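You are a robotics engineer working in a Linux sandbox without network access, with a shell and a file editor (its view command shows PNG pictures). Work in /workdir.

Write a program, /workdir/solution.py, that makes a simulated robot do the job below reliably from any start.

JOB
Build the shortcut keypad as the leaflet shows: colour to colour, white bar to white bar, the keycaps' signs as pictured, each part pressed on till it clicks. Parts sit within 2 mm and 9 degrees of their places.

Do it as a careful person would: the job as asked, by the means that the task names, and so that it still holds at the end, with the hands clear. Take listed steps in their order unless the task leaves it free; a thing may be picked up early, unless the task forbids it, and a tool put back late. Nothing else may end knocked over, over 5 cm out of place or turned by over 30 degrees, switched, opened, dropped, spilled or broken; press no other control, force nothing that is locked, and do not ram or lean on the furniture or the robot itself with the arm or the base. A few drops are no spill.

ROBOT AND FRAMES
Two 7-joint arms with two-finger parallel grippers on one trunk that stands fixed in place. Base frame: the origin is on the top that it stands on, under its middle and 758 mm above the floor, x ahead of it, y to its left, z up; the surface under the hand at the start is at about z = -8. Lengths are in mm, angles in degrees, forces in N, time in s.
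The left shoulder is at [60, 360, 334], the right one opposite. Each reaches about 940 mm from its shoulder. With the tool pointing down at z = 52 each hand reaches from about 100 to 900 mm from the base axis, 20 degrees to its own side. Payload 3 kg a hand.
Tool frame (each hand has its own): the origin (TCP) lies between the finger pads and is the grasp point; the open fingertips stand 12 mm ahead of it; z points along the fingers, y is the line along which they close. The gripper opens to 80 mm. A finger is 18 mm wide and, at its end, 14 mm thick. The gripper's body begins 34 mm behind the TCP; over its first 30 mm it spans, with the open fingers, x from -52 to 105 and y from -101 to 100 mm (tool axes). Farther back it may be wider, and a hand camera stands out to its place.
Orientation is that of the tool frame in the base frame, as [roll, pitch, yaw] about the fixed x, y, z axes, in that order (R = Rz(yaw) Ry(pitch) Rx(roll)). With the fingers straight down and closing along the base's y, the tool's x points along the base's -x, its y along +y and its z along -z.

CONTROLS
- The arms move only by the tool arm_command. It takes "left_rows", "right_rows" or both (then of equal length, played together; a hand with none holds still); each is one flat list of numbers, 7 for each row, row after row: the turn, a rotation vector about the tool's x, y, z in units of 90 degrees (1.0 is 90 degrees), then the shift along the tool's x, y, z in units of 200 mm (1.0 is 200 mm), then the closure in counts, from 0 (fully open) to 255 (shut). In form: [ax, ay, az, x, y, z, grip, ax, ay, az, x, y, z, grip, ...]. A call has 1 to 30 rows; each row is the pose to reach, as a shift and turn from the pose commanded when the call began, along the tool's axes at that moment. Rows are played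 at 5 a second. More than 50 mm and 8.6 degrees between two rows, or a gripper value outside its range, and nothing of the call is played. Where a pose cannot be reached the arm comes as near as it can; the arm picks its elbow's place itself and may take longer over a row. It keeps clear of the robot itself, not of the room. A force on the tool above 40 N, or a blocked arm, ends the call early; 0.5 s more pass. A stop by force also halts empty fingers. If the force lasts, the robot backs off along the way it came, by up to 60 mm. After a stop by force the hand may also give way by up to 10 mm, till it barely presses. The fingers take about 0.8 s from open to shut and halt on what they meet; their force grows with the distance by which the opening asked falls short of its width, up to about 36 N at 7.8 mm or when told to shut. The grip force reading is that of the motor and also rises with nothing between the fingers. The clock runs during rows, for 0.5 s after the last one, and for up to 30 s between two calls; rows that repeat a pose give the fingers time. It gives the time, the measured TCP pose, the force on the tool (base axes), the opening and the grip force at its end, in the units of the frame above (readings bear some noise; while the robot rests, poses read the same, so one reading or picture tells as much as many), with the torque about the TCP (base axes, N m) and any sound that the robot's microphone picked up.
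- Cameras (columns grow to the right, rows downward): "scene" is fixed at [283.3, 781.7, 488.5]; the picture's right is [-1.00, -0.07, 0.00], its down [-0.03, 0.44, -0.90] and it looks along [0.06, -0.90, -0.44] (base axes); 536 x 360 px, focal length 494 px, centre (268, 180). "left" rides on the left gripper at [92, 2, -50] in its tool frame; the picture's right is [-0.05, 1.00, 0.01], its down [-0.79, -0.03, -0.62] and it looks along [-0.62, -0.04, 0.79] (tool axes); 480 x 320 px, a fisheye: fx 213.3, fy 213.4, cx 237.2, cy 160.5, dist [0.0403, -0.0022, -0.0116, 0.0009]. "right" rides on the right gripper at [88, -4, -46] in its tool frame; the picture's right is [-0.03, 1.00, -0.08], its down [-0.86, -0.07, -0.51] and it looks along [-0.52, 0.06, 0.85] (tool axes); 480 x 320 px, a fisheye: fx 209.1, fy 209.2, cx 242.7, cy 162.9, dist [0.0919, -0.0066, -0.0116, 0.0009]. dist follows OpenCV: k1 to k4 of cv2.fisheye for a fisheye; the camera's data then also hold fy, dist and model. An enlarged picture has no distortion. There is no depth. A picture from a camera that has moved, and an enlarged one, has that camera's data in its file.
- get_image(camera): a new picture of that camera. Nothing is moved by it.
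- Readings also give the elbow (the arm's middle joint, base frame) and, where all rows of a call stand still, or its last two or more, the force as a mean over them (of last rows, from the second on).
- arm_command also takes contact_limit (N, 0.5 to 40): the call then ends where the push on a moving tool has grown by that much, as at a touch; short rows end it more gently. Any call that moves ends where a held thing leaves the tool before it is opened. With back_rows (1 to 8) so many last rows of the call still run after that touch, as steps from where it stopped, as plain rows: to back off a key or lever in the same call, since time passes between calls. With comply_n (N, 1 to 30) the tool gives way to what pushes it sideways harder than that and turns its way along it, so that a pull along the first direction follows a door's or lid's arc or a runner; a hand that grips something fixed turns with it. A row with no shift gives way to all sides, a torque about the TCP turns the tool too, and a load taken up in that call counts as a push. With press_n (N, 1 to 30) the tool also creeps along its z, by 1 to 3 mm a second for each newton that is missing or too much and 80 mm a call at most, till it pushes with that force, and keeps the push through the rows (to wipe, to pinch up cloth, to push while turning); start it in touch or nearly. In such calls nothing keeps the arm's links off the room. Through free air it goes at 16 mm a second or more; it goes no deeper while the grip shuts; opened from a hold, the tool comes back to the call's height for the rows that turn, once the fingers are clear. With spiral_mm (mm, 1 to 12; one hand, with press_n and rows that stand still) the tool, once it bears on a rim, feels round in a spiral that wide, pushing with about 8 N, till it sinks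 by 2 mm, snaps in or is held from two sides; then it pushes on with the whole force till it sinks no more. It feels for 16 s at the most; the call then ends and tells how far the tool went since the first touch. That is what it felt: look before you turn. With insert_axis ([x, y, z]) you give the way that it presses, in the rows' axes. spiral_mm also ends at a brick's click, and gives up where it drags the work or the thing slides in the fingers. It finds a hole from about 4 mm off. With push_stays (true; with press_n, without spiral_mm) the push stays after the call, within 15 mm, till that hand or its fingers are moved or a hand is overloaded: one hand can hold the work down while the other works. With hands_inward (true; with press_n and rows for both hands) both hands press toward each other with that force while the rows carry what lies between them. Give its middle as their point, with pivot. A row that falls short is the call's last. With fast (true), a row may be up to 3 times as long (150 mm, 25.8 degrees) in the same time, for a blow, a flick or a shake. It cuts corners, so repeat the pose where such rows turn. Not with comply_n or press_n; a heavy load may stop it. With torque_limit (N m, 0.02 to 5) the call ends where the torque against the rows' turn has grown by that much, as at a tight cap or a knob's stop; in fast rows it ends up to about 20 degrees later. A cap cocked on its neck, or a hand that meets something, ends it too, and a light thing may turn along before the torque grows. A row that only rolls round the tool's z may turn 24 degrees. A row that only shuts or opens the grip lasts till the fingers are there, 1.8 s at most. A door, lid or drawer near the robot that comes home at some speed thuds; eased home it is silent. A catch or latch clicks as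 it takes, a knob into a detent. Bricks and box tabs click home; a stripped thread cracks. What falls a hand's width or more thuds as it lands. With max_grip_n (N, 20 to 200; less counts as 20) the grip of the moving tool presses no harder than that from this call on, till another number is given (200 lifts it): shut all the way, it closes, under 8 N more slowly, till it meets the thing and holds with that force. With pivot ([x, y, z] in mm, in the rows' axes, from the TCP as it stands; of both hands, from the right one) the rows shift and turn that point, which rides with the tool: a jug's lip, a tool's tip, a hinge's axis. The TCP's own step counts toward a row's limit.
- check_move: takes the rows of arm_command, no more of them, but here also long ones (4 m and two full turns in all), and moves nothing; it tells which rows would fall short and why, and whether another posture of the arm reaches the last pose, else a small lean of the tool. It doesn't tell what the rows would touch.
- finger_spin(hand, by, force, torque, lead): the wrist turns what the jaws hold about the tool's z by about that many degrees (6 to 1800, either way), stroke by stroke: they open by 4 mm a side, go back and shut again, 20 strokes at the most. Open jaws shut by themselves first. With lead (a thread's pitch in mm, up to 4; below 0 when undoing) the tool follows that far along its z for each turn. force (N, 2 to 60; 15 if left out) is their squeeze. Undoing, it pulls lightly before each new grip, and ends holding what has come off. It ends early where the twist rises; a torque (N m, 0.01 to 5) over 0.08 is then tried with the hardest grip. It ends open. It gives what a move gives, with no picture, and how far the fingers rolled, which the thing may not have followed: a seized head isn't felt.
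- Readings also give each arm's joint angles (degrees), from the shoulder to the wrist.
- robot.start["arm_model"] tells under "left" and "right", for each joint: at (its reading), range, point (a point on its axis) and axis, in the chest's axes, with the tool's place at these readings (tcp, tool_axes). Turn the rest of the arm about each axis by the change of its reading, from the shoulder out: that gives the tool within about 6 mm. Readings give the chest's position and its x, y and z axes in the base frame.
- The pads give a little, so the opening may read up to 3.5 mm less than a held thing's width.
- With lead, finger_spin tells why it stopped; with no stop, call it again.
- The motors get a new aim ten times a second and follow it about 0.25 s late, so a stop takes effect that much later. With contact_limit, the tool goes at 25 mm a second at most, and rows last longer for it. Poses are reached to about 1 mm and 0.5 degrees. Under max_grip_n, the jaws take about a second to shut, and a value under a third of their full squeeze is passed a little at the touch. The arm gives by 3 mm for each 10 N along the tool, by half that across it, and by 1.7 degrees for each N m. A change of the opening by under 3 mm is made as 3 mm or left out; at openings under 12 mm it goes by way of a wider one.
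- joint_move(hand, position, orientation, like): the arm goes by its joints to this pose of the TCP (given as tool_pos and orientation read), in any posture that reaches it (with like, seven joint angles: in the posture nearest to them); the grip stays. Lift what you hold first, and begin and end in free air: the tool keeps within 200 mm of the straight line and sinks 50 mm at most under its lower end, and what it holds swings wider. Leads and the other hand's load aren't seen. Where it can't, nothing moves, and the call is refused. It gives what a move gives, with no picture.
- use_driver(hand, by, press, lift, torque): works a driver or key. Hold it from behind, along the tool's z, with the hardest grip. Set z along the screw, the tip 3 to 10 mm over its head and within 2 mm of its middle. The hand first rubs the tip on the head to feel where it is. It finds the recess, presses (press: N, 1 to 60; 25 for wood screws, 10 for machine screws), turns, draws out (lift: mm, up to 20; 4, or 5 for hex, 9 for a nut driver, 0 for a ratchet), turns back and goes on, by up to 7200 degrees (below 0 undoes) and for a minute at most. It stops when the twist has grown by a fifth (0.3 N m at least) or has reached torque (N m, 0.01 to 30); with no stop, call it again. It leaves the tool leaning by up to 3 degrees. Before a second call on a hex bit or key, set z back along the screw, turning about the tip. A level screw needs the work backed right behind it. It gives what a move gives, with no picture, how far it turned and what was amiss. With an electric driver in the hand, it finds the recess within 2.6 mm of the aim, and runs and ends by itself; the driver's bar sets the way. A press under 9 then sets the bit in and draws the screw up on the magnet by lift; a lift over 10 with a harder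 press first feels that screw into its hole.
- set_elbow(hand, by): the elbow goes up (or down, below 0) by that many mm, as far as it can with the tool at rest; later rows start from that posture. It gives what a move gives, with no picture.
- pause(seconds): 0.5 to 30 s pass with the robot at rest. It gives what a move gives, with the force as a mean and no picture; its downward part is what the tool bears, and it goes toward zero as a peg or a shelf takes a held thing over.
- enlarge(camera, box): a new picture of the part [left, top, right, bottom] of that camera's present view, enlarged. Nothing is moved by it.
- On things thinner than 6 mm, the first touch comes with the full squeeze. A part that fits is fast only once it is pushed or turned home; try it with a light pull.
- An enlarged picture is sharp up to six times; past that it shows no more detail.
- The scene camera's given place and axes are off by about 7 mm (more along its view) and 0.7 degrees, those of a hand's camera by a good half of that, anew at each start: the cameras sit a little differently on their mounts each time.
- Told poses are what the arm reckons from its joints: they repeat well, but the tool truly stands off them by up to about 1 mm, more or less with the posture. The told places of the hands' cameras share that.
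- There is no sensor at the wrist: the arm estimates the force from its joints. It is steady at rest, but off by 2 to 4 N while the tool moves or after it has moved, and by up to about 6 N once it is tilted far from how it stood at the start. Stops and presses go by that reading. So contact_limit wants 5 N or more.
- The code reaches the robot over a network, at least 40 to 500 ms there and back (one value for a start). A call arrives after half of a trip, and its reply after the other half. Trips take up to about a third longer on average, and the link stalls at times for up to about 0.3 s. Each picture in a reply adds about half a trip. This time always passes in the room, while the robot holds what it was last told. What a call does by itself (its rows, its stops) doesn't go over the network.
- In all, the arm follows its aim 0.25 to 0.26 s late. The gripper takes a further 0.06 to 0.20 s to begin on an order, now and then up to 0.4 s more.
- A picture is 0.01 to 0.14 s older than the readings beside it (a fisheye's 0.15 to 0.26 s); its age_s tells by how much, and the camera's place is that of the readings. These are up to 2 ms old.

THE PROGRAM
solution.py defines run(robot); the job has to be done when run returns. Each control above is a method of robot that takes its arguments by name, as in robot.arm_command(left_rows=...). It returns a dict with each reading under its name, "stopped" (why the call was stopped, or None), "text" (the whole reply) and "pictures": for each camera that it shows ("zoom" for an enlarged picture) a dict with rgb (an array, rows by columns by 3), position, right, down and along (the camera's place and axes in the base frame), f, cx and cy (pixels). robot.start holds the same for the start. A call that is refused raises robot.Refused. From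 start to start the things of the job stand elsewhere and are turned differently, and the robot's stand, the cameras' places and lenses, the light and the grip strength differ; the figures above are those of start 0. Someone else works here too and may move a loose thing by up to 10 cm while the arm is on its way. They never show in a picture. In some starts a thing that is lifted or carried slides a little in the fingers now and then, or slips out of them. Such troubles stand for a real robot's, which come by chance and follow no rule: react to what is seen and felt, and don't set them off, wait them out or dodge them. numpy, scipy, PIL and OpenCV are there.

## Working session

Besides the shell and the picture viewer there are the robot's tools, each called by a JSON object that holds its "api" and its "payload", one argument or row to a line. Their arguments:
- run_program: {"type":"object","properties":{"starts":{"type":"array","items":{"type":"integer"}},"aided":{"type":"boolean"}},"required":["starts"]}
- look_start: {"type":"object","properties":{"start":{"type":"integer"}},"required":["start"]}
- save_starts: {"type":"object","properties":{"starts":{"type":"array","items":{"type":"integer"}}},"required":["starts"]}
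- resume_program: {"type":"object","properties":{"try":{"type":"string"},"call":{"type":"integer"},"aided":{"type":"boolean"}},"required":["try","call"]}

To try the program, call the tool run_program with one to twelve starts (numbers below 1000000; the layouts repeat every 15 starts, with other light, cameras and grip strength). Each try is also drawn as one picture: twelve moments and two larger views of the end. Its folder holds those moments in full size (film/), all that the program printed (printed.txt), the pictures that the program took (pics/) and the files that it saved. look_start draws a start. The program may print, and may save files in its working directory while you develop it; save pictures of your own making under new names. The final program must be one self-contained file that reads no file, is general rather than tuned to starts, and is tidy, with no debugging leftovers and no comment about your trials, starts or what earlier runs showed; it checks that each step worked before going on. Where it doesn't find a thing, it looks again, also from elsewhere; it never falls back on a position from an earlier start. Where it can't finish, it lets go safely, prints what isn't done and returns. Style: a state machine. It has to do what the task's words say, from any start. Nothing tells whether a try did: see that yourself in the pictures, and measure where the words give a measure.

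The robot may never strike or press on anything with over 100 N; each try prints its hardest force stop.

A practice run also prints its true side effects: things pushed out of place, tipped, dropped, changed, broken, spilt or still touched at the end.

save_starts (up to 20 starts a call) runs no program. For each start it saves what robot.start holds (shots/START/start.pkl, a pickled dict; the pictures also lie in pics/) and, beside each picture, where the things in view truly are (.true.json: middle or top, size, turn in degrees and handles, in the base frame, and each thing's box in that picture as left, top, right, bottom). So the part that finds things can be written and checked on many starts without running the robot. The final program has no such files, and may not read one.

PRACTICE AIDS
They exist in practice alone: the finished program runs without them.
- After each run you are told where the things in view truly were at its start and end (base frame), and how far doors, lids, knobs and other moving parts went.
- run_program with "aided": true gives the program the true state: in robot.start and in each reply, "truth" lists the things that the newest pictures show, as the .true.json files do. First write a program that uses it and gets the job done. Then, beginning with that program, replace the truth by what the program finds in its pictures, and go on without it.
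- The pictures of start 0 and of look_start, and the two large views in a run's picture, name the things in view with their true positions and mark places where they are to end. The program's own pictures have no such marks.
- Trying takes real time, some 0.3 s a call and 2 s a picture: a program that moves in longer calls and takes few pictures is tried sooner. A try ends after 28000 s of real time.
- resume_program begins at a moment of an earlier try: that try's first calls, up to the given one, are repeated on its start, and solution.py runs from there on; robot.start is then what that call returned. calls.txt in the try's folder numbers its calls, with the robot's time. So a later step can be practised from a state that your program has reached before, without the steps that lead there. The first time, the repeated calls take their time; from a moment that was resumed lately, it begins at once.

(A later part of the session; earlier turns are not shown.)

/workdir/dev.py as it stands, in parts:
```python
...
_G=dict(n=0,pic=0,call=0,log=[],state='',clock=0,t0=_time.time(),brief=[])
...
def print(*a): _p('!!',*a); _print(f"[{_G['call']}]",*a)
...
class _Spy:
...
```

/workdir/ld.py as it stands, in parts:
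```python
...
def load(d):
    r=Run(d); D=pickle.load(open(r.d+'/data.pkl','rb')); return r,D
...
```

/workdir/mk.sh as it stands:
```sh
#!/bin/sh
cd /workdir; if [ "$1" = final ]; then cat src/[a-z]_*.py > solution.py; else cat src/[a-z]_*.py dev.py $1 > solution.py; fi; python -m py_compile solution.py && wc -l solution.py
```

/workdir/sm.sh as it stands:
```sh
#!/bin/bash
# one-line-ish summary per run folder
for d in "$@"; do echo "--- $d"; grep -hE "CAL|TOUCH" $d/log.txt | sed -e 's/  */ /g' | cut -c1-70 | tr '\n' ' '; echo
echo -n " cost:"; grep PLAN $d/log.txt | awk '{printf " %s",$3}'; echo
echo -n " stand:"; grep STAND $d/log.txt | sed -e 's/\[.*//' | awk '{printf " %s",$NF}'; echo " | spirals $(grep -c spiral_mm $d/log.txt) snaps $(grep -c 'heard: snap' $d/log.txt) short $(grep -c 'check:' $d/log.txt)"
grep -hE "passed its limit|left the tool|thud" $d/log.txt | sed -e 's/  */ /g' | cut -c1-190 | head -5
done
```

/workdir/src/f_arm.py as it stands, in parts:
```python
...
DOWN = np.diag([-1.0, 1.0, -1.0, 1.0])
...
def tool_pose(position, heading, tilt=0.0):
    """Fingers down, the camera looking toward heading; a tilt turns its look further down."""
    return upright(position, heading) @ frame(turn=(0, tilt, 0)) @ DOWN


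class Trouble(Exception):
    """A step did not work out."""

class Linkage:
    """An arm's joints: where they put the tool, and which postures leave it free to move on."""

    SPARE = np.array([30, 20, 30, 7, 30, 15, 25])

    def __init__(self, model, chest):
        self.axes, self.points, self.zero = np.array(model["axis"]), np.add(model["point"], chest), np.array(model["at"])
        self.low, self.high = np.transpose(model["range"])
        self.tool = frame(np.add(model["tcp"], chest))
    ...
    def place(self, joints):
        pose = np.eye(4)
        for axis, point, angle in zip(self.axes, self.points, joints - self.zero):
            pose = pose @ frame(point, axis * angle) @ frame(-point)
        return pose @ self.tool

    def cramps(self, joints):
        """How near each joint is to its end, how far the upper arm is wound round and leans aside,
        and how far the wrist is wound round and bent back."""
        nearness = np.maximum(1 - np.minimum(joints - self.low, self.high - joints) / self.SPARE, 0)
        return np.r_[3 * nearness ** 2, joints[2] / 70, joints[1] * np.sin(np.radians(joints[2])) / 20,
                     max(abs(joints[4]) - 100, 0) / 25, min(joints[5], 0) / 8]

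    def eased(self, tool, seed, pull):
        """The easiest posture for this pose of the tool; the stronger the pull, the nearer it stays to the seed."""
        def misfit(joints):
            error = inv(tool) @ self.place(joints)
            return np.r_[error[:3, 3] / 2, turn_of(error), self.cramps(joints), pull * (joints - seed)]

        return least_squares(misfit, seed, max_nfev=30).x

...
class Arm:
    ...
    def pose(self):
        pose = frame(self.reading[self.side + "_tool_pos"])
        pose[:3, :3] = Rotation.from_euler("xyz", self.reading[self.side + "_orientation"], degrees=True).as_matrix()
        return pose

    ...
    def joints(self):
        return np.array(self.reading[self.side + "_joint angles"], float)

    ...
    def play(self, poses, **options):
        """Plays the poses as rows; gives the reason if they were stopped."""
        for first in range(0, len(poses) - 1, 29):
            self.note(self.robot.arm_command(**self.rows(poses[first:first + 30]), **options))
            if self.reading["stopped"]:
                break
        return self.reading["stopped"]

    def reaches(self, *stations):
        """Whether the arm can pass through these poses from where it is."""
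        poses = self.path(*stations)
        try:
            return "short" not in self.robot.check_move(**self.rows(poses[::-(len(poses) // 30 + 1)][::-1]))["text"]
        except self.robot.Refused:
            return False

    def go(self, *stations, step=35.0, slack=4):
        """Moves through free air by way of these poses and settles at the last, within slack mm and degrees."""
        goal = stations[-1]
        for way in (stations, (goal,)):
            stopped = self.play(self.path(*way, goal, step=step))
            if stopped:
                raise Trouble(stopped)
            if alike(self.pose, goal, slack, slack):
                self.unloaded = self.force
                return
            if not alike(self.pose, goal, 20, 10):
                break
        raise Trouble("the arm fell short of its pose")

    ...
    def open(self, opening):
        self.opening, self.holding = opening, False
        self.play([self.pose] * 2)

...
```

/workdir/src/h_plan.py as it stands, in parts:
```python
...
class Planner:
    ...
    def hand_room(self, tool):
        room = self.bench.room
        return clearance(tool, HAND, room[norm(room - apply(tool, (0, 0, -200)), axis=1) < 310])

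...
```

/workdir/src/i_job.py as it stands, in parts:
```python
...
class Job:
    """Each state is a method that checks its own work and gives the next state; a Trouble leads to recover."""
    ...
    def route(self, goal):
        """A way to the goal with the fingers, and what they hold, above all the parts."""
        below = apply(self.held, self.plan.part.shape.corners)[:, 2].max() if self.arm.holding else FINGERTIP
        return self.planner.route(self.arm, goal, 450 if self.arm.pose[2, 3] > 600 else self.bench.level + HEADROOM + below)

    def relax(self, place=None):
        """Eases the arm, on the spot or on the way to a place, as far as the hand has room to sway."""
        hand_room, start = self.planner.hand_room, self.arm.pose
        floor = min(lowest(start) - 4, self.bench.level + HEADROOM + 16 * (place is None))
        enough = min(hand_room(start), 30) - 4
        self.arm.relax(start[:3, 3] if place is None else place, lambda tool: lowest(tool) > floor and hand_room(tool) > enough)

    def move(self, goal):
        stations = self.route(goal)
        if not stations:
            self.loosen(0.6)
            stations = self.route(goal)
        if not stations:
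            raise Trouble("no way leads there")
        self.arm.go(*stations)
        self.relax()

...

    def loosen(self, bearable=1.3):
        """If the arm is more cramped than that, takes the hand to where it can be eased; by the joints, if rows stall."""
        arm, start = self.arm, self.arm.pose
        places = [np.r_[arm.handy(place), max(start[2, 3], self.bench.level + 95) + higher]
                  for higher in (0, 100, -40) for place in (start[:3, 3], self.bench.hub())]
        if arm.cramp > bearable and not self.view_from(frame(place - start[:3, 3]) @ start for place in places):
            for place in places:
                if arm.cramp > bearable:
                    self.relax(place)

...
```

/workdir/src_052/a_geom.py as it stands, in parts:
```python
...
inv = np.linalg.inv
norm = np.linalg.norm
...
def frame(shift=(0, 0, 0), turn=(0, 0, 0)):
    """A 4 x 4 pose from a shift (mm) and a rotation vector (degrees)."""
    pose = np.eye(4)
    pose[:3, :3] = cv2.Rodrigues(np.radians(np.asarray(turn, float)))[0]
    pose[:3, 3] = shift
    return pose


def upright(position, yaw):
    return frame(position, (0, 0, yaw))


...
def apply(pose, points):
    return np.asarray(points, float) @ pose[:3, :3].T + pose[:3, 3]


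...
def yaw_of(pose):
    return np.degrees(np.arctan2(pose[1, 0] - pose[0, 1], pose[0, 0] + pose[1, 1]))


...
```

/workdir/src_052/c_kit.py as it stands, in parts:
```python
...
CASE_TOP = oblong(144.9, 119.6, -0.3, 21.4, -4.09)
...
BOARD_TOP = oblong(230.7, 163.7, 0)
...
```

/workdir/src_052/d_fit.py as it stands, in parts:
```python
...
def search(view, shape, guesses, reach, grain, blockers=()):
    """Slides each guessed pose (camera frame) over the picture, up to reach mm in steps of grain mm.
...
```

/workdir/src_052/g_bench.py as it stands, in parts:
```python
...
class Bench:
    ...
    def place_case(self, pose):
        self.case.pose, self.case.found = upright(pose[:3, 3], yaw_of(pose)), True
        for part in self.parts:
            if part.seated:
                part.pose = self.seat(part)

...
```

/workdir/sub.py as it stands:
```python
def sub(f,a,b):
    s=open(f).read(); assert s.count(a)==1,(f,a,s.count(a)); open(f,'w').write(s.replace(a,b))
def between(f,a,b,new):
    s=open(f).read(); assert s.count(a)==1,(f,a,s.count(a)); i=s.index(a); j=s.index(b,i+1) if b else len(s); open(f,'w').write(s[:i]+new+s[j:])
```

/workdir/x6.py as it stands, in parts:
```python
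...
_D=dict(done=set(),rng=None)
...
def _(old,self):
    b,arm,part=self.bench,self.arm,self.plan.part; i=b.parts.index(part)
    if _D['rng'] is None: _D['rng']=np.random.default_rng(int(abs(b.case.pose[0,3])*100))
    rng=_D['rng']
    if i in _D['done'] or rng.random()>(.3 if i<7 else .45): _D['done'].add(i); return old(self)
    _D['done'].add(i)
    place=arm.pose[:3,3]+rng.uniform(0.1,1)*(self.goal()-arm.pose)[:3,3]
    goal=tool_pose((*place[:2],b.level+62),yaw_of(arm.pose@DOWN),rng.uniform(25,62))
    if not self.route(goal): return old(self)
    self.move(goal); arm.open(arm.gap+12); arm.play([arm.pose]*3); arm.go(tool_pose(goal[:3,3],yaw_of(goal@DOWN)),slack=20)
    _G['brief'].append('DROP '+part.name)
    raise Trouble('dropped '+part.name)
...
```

View /workdir/runs/053_start165/film.png

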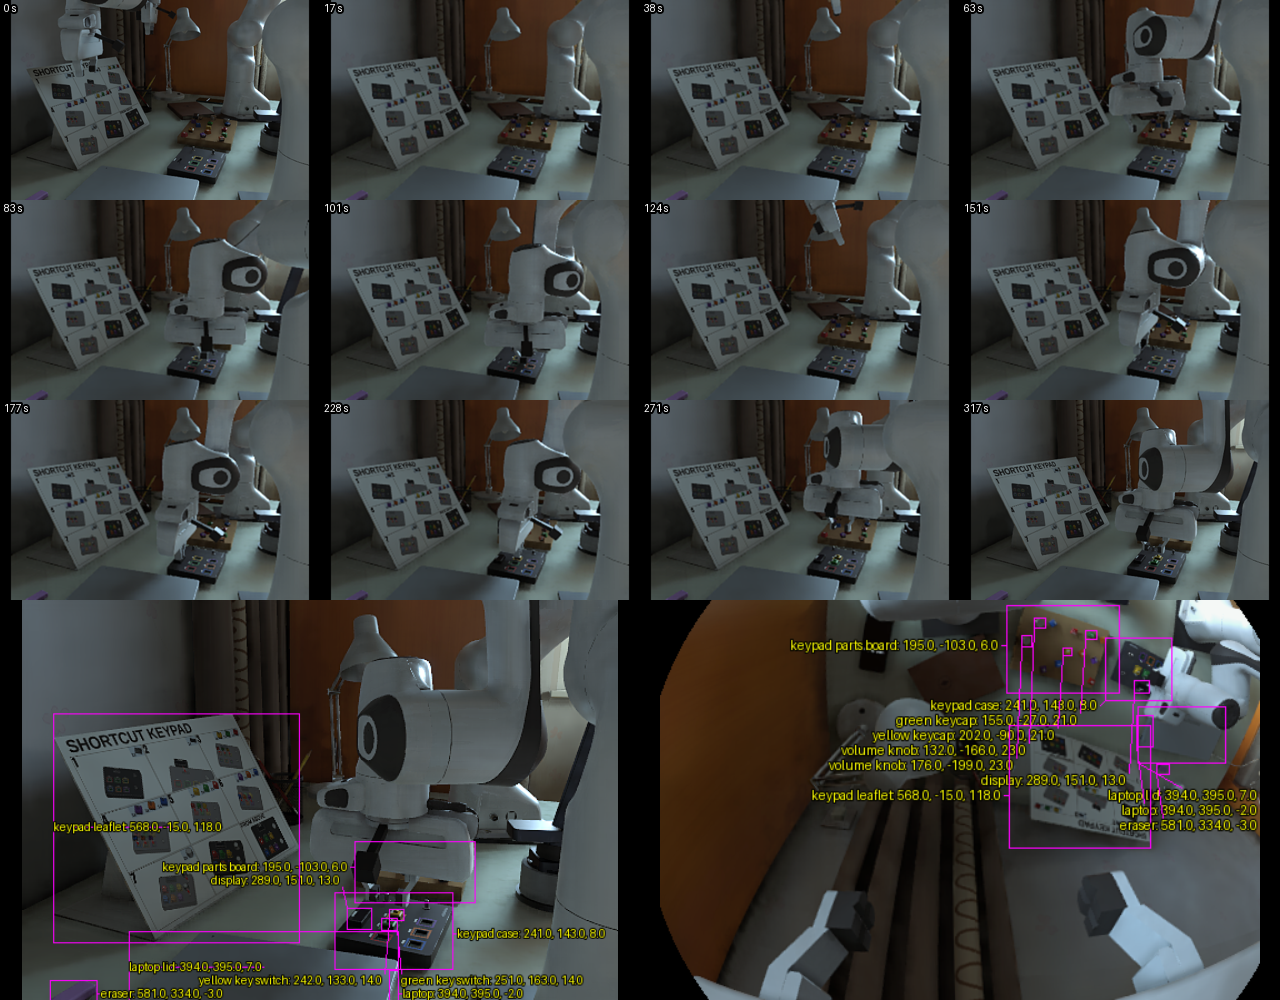

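```bash
cd /workdir && grep -ohE "stopped in row [0-9]+ \((left|right) hand\): [^;'\"]*('s body\))?" runs/0[3-5]*/log.txt | sed -E 's/stopped in row [0-9]+ \((left|right) hand\): //' | sed -E 's/[0-9]+/N/g' | sort | uniq -c | sort -rn; grep -l "was blocked" runs/*/log.txt; grep -h "was blocked" runs/04[5-9]*/log.txt runs/05[0-2]*/log.txt | cut -c1-260; grep -n "^2[01][0-9]" runs/053_start165/calls.txt | cut -c1-200 | head -14; ./sm.sh runs/053_start164 runs/053_start166 runs/053_start170 runs/053_start156 runs/053_start162
```

```text
    237 the force on the tool changed by as much as was asked
     47 the held thing left the tool
     46 the arm was blocked (arm near the robot's body)
     16 the force on the tool passed its limit at N N (the readings are from after the 
      6 the force on the tool passed its limit at N N (the readings are from after the
      4 the arm was blocked
      3 the arm was blocked (forearm on something outside)
      2 the force on the tool passed its limit at N N (the readings are from after the stop)
      1 it sank and bears again, or is held from two sides
runs/023_start20/log.txt
runs/039_start20/log.txt
runs/040_start20/log.txt
runs/040_start23/log.txt
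runs/042_start91/log.txt
runs/042_start93/log.txt
runs/043_start19/log.txt
runs/044_start20/log.txt
runs/044_start22/log.txt
runs/045_start106/log.txt
runs/047_start108/log.txt
runs/048_start121/log.txt
runs/049_start136/log.txt
runs/050_start151/log.txt
runs/053_start165/log.txt
runs/053_start166/log.txt
      #540 22r  [298.8, -309.4, 53.0] F [-1.4, 0.4, -0.1] gap 16.0 ["stopped in row 9 (right hand): the arm was blocked (arm near the robot's body); the commanded pose is now the "] [-25   2  26 172 -82  13 -27]
!! Setback in carry: stopped in row 9 (right hand): the arm was blocked (arm near the robot's body); the commanded pose is now the measured one
      #416 10r  [337.0, -415.4, 58.2] F [0.6, 0.9, 0.6] gap 14.2 ["stopped in row 2 (right hand): the arm was blocked (arm near the robot's body); the commanded pose is now the "] [-54   4  32 173 -35   4 -34]
!! Setback in carry: stopped in row 2 (right hand): the arm was blocked (arm near the robot's body); the commanded pose is now the measured one
      #567 25r  [333.0, -380.2, 87.0] F [-1.2, 0.5, 0.3] gap 79.6 ["stopped in row 6 (right hand): the arm was blocked (arm near the robot's body); the commanded pose is now the "] 
!! Setback in survey: stopped in row 6 (right hand): the arm was blocked (arm near the robot's body); the commanded pose is now the measured one
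      #601 23r  [292.0, -290.0, 53.1] F [-0.9, -0.8, 0.5] gap 16.0 ["stopped in row 8 (right hand): the arm was blocked (arm near the robot's body); the commanded pose is now the "] [-26   3  30 171 -96  12 -28]
!! Setback in carry: stopped in row 8 (right hand): the arm was blocked (arm near the robot's body); the commanded pose is now the measured one
      #552 21r  [313.4, -332.5, 52.6] F [-1.0, -2.0, -0.7] gap 16.0 ["stopped in row 9 (right hand): the arm was blocked (arm near the robot's body); the commanded pose is now the "] [-40   4  34 170 -89  13 -31]
!! Setback in carry: stopped in row 9 (right hand): the arm was blocked (arm near the robot's body); the commanded pose is now the measured one
      #574 22r  [300.0, -307.7, 53.2] F [-0.7, -1.0, 0.2] gap 15.9 ["stopped in row 9 (right hand): the arm was blocked (arm near the robot's body); the commanded pose is now the "] [-24   3  25 172 -81  12 -27]
!! Setback in carry: stopped in row 9 (right hand): the arm was blocked (arm near the robot's body); the commanded pose is now the measured one
200:200 286.6 s arm_command
201:201 289.3 s arm_command
202:202 290.9 s arm_command
203:203 292.6 s arm_command
204:204 294.5 s arm_command
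205:205 296.1 s arm_command
206:206 296.3 s enlarge
207:207 296.7 s enlarge
208:208 297.2 s check_move
209:209 297.4 s check_move
210:210 298.2 s arm_command
211:211 299.3 s arm_command
212:212 299.5 s check_move
213:213 299.7 s check_move
--- runs/053_start164
 CAL 6 [ 0.45 0.49 -1.25][-0.2 0.1 0.3] 1.0156615206346398 14.38254055  TOUCH 0.72 15.1  TOUCH 0.24 15.1  CAL 6 [-0.11 -6.03 -1.04][-0. -0.4 0. ] 1.0132561046520006 15.1046984 
 cost: 2.0 0.0 0.0 2.0 0.0 0.8 6.3 0.0 0.0 1.8 0.0 0.8 0.0 0.5 0.0
 stand: 1.47 0.2 0.98 -0.0 1.24 0.03 1.39 -0.05 0.96 -0.09 1.49 -0.06 1.14 -0.02 0.03 0.16 0.24 0.2 0.23 0.08 -0.04 0.11 | spirals 0 snaps 15 short 10
 #116 4r [229.0, 123.8, 37.6] F [-1.2, -0.3, 0.4] gap 0.0 ['heard: snap', 'stopped in row 3 (left hand): the force on the tool passed its limit at 46 N (the readings are from after the '] 
--- runs/053_start166
 CAL 6 [-4.02 2.19 4.82][ 0.2 0.1 -0.3] 0.9932922509141268 11.17785032  TOUCH -0.88 10.3  TOUCH 0.23 10.3  CAL 6 [ 3.63 -0.85 -1.17][ 0.2 0.1 -0. ] 0.9933526997133578 10.297987 
 cost: 0.0 0.0 0.0 0.3 1.7 0.0 3.1 0.1 0.0 0.1 0.0 0.0 0.8 0.0 0.0 0.0 0.0
 stand: 0.86 0.01 1.06 -0.06 0.05 0.99 0.02 0.9 0.08 0.94 -0.02 0.02 0.16 0.24 0.09 0.12 -0.05 0.12 -0.05 -0.02 | spirals 0 snaps 15 short 7
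 #112 4r [283.8, -118.0, 30.9] F [0.0, 2.3, 2.4] gap 0.2 ['heard: snap', 'stopped in row 3 (right hand): the force on the tool passed its limit at 43 N (the readings are from after the'] 
--- runs/053_start170
 CAL 6 [ 1.64 2.91 -2.11][ 0.2 0.5 -0.5] 1.0155495286333711 17.5028756  TOUCH 0.1 17.6 
 cost: 0.2 0.1 2.6 0.1 0.0 0.0 0.5 0.0 0.0 0.0 0.0 0.0 0.0 0.0 0.0
 stand: 0.98 0.13 1.15 -0.07 1.52 -0.02 1.16 -0.17 1.05 -0.11 1.38 -0.13 1.28 -0.07 0.18 0.27 0.13 0.15 0.25 0.2 1.46 0.14 1.36 0.12 | spirals 0 snaps 15 short 0
--- runs/053_start156
 CAL 6 [ 2.2 2.33 -1.38][-0.2 -0.3 -0. ] 0.9668884602784702 13.7647020  TOUCH -0.07 13.69 
 cost: 0.1 0.3 0.0 0.0 0.2 3.0 0.0 0.0 0.0 0.0 0.0 0.0 0.0 0.0 16.9 9.4 6.9 1.0 0.3 0.3 0.0
 stand: 1.32 0.31 1.13 0.02 1.21 0.01 0.95 -0.07 1.18 0.14 1.27 0.09 1.16 -0.05 0.13 0.18 -0.08 0.11 0.21 1.33 0.11 0.05 1.47 0.33 | spirals 0 snaps 15 short 3
 #528 13r [314.2, 8.9, 54.6] F [-1.9, 2.0, 0.5] gap 11.6 ['stopped in row 6 (left hand): the held thing left the tool; the commanded pose is now the measured one'] [ 64 17 -8 149 10 15 -11]
!! Setback in carry: stopped in row 6 (left hand): the held thing left the tool; the commanded pose is now the measured one
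--- runs/053_start162
 CAL 6 [-1.2 -2.44 3.05][-0.1 0.3 -0. ] 1.006677966963455 18.983253788  TOUCH -0.68 18.3 
 cost: 0.0 0.0 3.0 0.0 0.3 0.0 1.2 4.8 0.0 0.0 0.0 0.0 0.2 0.3 0.4 0.7
 stand: 1.54 0.03 0.82 -0.13 1.37 -0.02 1.18 0.11 0.92 -0.02 1.25 -0.12 1.33 -0.01 0.24 0.18 0.27 -0.06 1.45 0.11 -0.19 -0.27 -0.11 | spirals 0 snaps 15 short 0
```

```bash
cd /workdir && cat > t65.py <<'EOF'
import re,glob,numpy as np,cv2
J=[];B=[]
for f in glob.glob('runs/0[45]*/log.txt'):
    for l in open(f):
        m=re.search(r'\[\s*(-?\d+)\s+(-?\d+)\s+(-?\d+)\s+(-?\d+)\s+(-?\d+)\s+(-?\d+)\s+(-?\d+)\]',l)
        if m: (B if "robot's body" in l else J).append([int(x) for x in m.groups()])
J=np.array(J);B=np.unique(np.array(B),axis=0);print(len(J));print(B)
im=np.full((500,1400,3),255,np.uint8)
for k,(a,off) in enumerate(((2,350),(4,1050))):
    for v in range(-150,151,50): cv2.line(im,(off+2*v,0),(off+2*v,500),(220,220,220)); cv2.putText(im,str(v),(off+2*v,495),0,.4,(0,0,0))
    for v in range(155,178,5): cv2.line(im,(0,(178-v)*20),(1400,(178-v)*20),(220,220,220)); cv2.putText(im,str(v),(0,(178-v)*20),0,.4,(0,0,0))
    for P,c,r in((J,(200,100,0),1),(B,(0,0,255),4)):
        for j in P: cv2.circle(im,(off+2*int(j[a]),int((178-j[3]+np.random.uniform(-.4,.4))*20)),r,c,-1)
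cv2.imwrite('v/a.png',im)
EOF
python t65.py; python -c "
import pickle
s=pickle.load(open('/workdir/shots/0/start.pkl','rb'));print(s['arm_model']['left']['range'])"
```

```text
8301
[[ -54    4   32  173  -35    4  -34]
 [ -40    4   34  170  -89   13  -31]
 [ -30    1   50  173  -21   18   -6]
 [ -26    3   27  172  -85   13  -27]
 [ -26    3   30  171  -96   12  -28]
 [ -25    2   26  172  -82   13  -27]
 [ -25    5   25  173  -57    3  -35]
 [ -24    3   25  172  -81   12  -27]
 [ -23    3   24  172  -82   12  -26]
 [ -13    6   48  167  -97   10  -55]
 [   4    4   29  173  -42    4  -32]
 [   5    5   27  173  -44    4  -30]
 [  10    1   41  172  -30   -5 -165]]
[[-164.0, 164.0], [-99.0, 99.0], [-164.0, 164.0], [6.0, 174.0], [-164.0, 164.0], [-33.0, 179.0], [-209.0, 119.0]]
```

View /workdir/v/a.png

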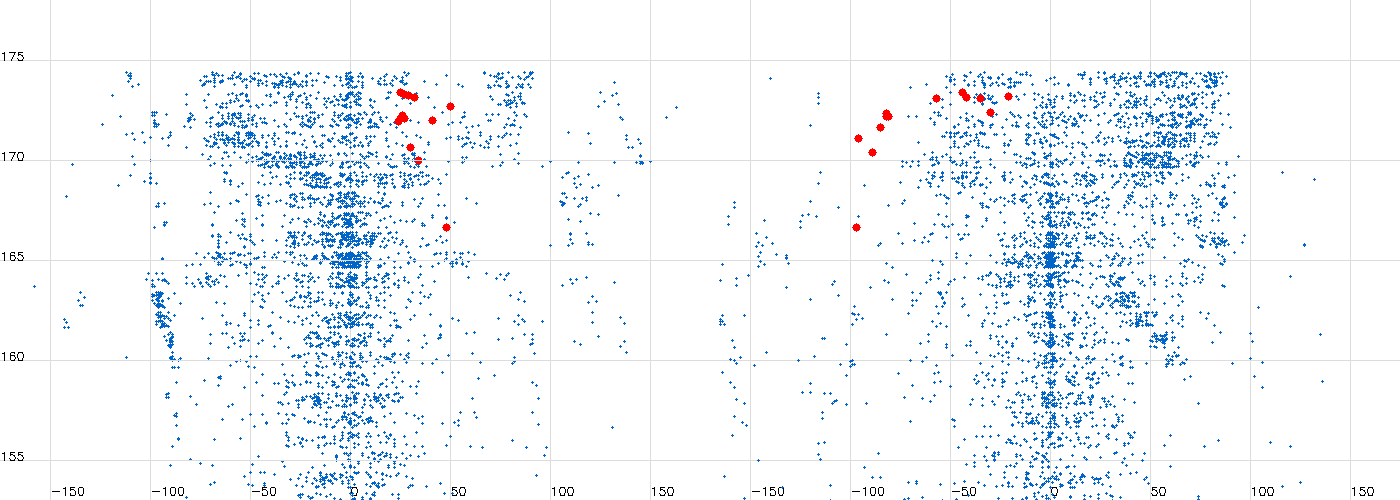

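```bash
cd /workdir && cat > e.py <<'EOF'
from sub import *
sub('src/f_arm.py','''class Linkage:''','''class Jam(Trouble):
    """The robot has stopped an arm that came too near itself."""


class Linkage:''')
between('src/f_arm.py','    def cramps(self, joints):','    def eased(','''    def cramps(self, joints):
        """How near each joint is to its end and the forearm to the shoulder, how far the upper arm is wound round
        and leans aside, and how far the wrist is wound round and bent back."""
        nearness = np.maximum(1 - np.minimum(joints - self.low, self.high - joints) / self.SPARE, 0)
        folded = np.clip((joints[2:5] - (0, 162, 0)) / (30, 10, -30), 0, 1).prod()
        return np.r_[3 * nearness ** 2, 2 * folded, joints[2] / 70, joints[1] * np.sin(np.radians(joints[2])) / 20,
                     max(abs(joints[4]) - 100, 0) / 25, min(joints[5], 0) / 8]

''')
sub('src/f_arm.py','''                raise Trouble(stopped)''','''                raise Jam(stopped) if "robot's body" in stopped else Trouble(stopped)''')
between('src/i_job.py','    def move(self, goal):','    def loosen(','''    def travel(self, stations, slack):
        """Goes by these stations, if there are any, and eases the arm; tells whether it got there."""
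        if stations:
            with suppress(Jam):
                self.arm.go(*stations, slack=slack)
                self.relax()
                return True
        return False

    def move(self, goal):
        if not self.travel(self.route(goal), 4):
            self.loosen(0.6)
            if not self.travel(self.route(goal), 4):
                raise Trouble("no way leads there")

    def view_from(self, goals):
        """Travels to the first of these high poses that is free and in reach; tells whether it got there."""
        routes = (self.route(goal) for goal in goals if self.planner.hand_room(goal) > 20 and self.arm.reaches(goal))
        return self.travel(next(filter(None, routes), None), 45)

''')
EOF
python e.py && cat > x10.py <<'EOF'
def run(robot):
    j=Job(_Spy(robot)); b=j.bench; b.level=11.7; b.place_case(upright((251,163,11.7),-106.7))
    for p in b.parts: p.pose=frame((190,-90,15))
    a=j.arm; print(a.joints,a.cramp)
    j.loosen(); print(a.joints,a.cramp,a.pose[:3,3])
    for k in range(2):
        j.move(tool_pose((250.5,163.5,48.4),-106.6)); print(a.joints,a.cramp)
        j.move(tool_pose((150,-73,48.4),-108+90*k)); print(a.joints,a.cramp)
EOF
./mk.sh x10.py
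```

```text
2115 solution.py
```

{"api": "resume_program", "payload": {
  "try": "053_start165",
  "call": 207
}}

```text
start 165: the program crashed; ended at 297 s after 0 calls; force stops 0; side effects: none; picture: runs/054_start165/film.png
truly, at the start (base frame, mm): keypad case middle [241.0, 143.0, 8.0], turned -107.0 degrees; red key switch middle [150.0, -74.0, 23.0], turned -109.0 degrees; red keycap middle [281.0, -14.0, 21.0], turned -119.0 degrees; green key switch middle [193.0, -131.0, 23.0], turned 162.0 degrees; green keycap middle [155.0, -26.0, 21.0], turned -110.0 degrees; yellow key switch middle [260.0, -55.0, 23.0], turned 73.0 degrees; yellow keycap middle [202.0, -90.0, 21.0], turned -6.0 degrees; blue key switch middle [132.0, -131.0, 23.0], turned 36.0 degrees; blue keycap middle [236.0, -111.0, 21.0], turned -83.0 degrees; orange key switch middle [168.0, 9.0, 23.0], turned 7.0 degrees; orange keycap middle [206.0, -48.0, 21.0], turned -53.0 degrees; purple key switch middle [223.0, -13.0, 23.0], turned 19.0 degrees; purple keycap middle [251.0, -152.0, 21.0], turned -170.0 degrees; volume knob middle [132.0, -166.0, 23.0], turned 83.0 degrees; volume knob middle [176.0, -199.0, 23.0], turned -13.0 degrees; display middle [242.0, -206.0, 22.0], turned 84.0 degrees
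truly, at the end (base frame, mm): keypad case middle [241.0, 143.0, 8.0], turned -107.0 degrees; red keycap middle [281.0, -14.0, 21.0], turned -119.0 degrees; green key switch middle [251.0, 163.0, 14.0], turned -107.0 degrees; green keycap middle [155.0, -27.0, 21.0], turned -110.0 degrees; yellow key switch middle [242.0, 133.0, 14.0], turned -107.0 degrees; yellow keycap middle [202.0, -90.0, 21.0], turned -6.0 degrees; volume knob middle [132.0, -166.0, 23.0], turned 83.0 degrees; volume knob middle [176.0, -199.0, 23.0], turned -13.0 degrees; display middle [289.0, 151.0, 13.0], turned -107.0 degrees; laptop lid middle [394.0, 395.0, 7.0], turned to -0.0 degrees (shut 0.0, open 110.0); laptop middle [394.0, 395.0, -2.0], turned -100.0 degrees; keypad parts board middle [195.0, -103.0, 6.0], turned -103.0 degrees; keypad leaflet middle [568.0, -15.0, 118.0], turned -109.0 degrees; eraser middle [581.0, 334.0, -3.0], turned -110.0 degrees
truly, parts that move: laptop lid turns from 0 (shut) to 110 (open) degrees: -0 at the start, -0 to -0 on the way, -0 at the end
Traceback (most recent call last):
  File "solution.py", line 2109, in run
    j=Job(_Spy(robot)); b=j.bench; b.level=11.7; b.place_case(upright((251,163,11.7),-106.7))
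  File "solution.py", line 1480, in __init__
    self.arms = [Arm(robot, side) for side in ("left", "right")]
                 ~~~^^^^^^^^^^^^^
  File "solution.py", line 728, in __init__
    self.lens = robot.start["pictures"][side]
                ~~~~~~~~~~~~~~~~~~~~~~~^^^^^^
KeyError: 'left'
```

```bash
cd /workdir && python - <<'EOF'
import pickle
s=pickle.load(open('shots/0/start.pkl','rb'))
t=open('x10.py').read()
t=t.replace("def run(robot):\n","def run(robot):\n    st=dict(robot.start); st.update({k:v for k,v in robot.pause(seconds=.5).items() if k!='pictures'}); st.setdefault('arm_model',%r); st['pictures']={c:robot.get_image(camera=c)['pictures'][c] for c in('left','right')}; robot.start=st\n"%s['arm_model'])
open('x10.py','w').write(t)
EOF
./mk.sh x10.py
```

```text
2116 solution.py
```

{"api": "resume_program", "payload": {
  "try": "053_start165",
  "call": 207
}}

```text
start 165: the program ran to its end; ended at 321 s after 18 calls; force stops 0; side effects: the hand isn't clear of kp cap1; picture: runs/055_start165/film.png
truly, at the start (base frame, mm): keypad case middle [241.0, 143.0, 8.0], turned -107.0 degrees; red key switch middle [150.0, -74.0, 23.0], turned -109.0 degrees; red keycap middle [281.0, -14.0, 21.0], turned -119.0 degrees; green key switch middle [193.0, -131.0, 23.0], turned 162.0 degrees; green keycap middle [155.0, -26.0, 21.0], turned -110.0 degrees; yellow key switch middle [260.0, -55.0, 23.0], turned 73.0 degrees; yellow keycap middle [202.0, -90.0, 21.0], turned -6.0 degrees; blue key switch middle [132.0, -131.0, 23.0], turned 36.0 degrees; blue keycap middle [236.0, -111.0, 21.0], turned -83.0 degrees; orange key switch middle [168.0, 9.0, 23.0], turned 7.0 degrees; orange keycap middle [206.0, -48.0, 21.0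], turned -53.0 degrees; purple key switch middle [223.0, -13.0, 23.0], turned 19.0 degrees; purple keycap middle [251.0, -152.0, 21.0], turned -170.0 degrees; volume knob middle [132.0, -166.0, 23.0], turned 83.0 degrees; volume knob middle [176.0, -199.0, 23.0], turned -13.0 degrees; display middle [242.0, -206.0, 22.0], turned 84.0 degrees
truly, at the end (base frame, mm): keypad case middle [241.0, 143.0, 8.0], turned -107.0 degrees; red key switch middle [150.0, -74.0, 23.0], turned -109.0 degrees; red keycap middle [281.0, -14.0, 21.0], turned -119.0 degrees; green key switch middle [251.0, 163.0, 14.0], turned -107.0 degrees; green keycap middle [155.0, -27.0, 21.0], turned -110.0 degrees; yellow key switch middle [242.0, 133.0, 14.0], turned -107.0 degrees; yellow keycap middle [202.0, -90.0, 21.0], turned -6.0 degrees; blue key switch middle [132.0, -131.0, 23.0], turned 36.0 degrees; blue keycap middle [236.0, -111.0, 21.0], turned -83.0 degrees; orange key switch middle [168.0, 9.0, 23.0], turned 7.0 degrees; orange keycap middle [206.0, -48.0, 21.0], turned -53.0 degrees; purple key switch middle [223.0, -13.0, 23.0], turned 19.0 degrees; purple keycap middle [251.0, -152.0, 21.0], turned -170.0 degrees; volume knob middle [132.0, -166.0, 23.0], turned 83.0 degrees; volume knob middle [176.0, -199.0, 23.0], turned -13.0 degrees; display middle [289.0, 151.0, 13.0], turned -107.0 degrees
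truly, parts that move: laptop lid turns from 0 (shut) to 110 (open) degrees: -0 at the start, -0 to -0 on the way, -0 at the end
[0] [  5.3   4.8  27.4 172.9 -43.8   3.9 -30.1] 2.8362376509809475
[4] [ 44.5  -3.1   0.8 165.1  -2.5  18.2 -58.5] 0.011712984657235772 [305.2 110.8 107.1]
[7] [  88.7    8.8  -25.4  170.    63.1    4.4 -106.4] 0.6862276297533517
[10] [ 97.8  19.4 -15.7 146.8  20.4  15.  -44.7] 0.34525513617392467
[13] [  90.5    8.6  -27.2  170.5   59.9    4.1 -103.2] 0.8672488031188048
[15] [131.3  28.4 -44.2 143.1  53.1  24.4  22.4] 1.1742024717463442
```

```bash
cd /workdir && python - <<'EOF'
t=open('x6.py').read()
a=t.index("    if i in _D['done'] or rng.random()"); b=t.index("    _G['brief'].append('DROP '")
t=t[:a]+'''    if i in _D['done'] or rng.random()>(.15 if i==0 else .3): _D['done'].add(i); return old(self)
    _D['done'].add(i)
    thing,top=(b.case,CASE_TOP) if rng.random()<.7 else (b.board,BOARD_TOP)
    line=np.linspace(arm.pose[:3,3],self.goal()[:3,3],200); loc=apply(inv(thing.pose),line)[:,:2]/b.size
    d=norm(loc-np.clip(loc,top.min(0)[:2],top.max(0)[:2]),axis=1); place=line[np.argmin(abs(d-rng.uniform(4,20)))]
    goal=tool_pose((*place[:2],b.level+45),yaw_of(arm.pose@DOWN),rng.uniform(0,15))
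    if not self.route(goal): return old(self)
    self.move(goal); arm.open(arm.gap+12); arm.play([arm.pose]*3); arm.go(tool_pose(goal[:3,3],yaw_of(goal@DOWN)),slack=20)
'''+t[b:]
open('x11.py','w').write(t)
EOF
./mk.sh x11.py
```

```text
2147 solution.py
```

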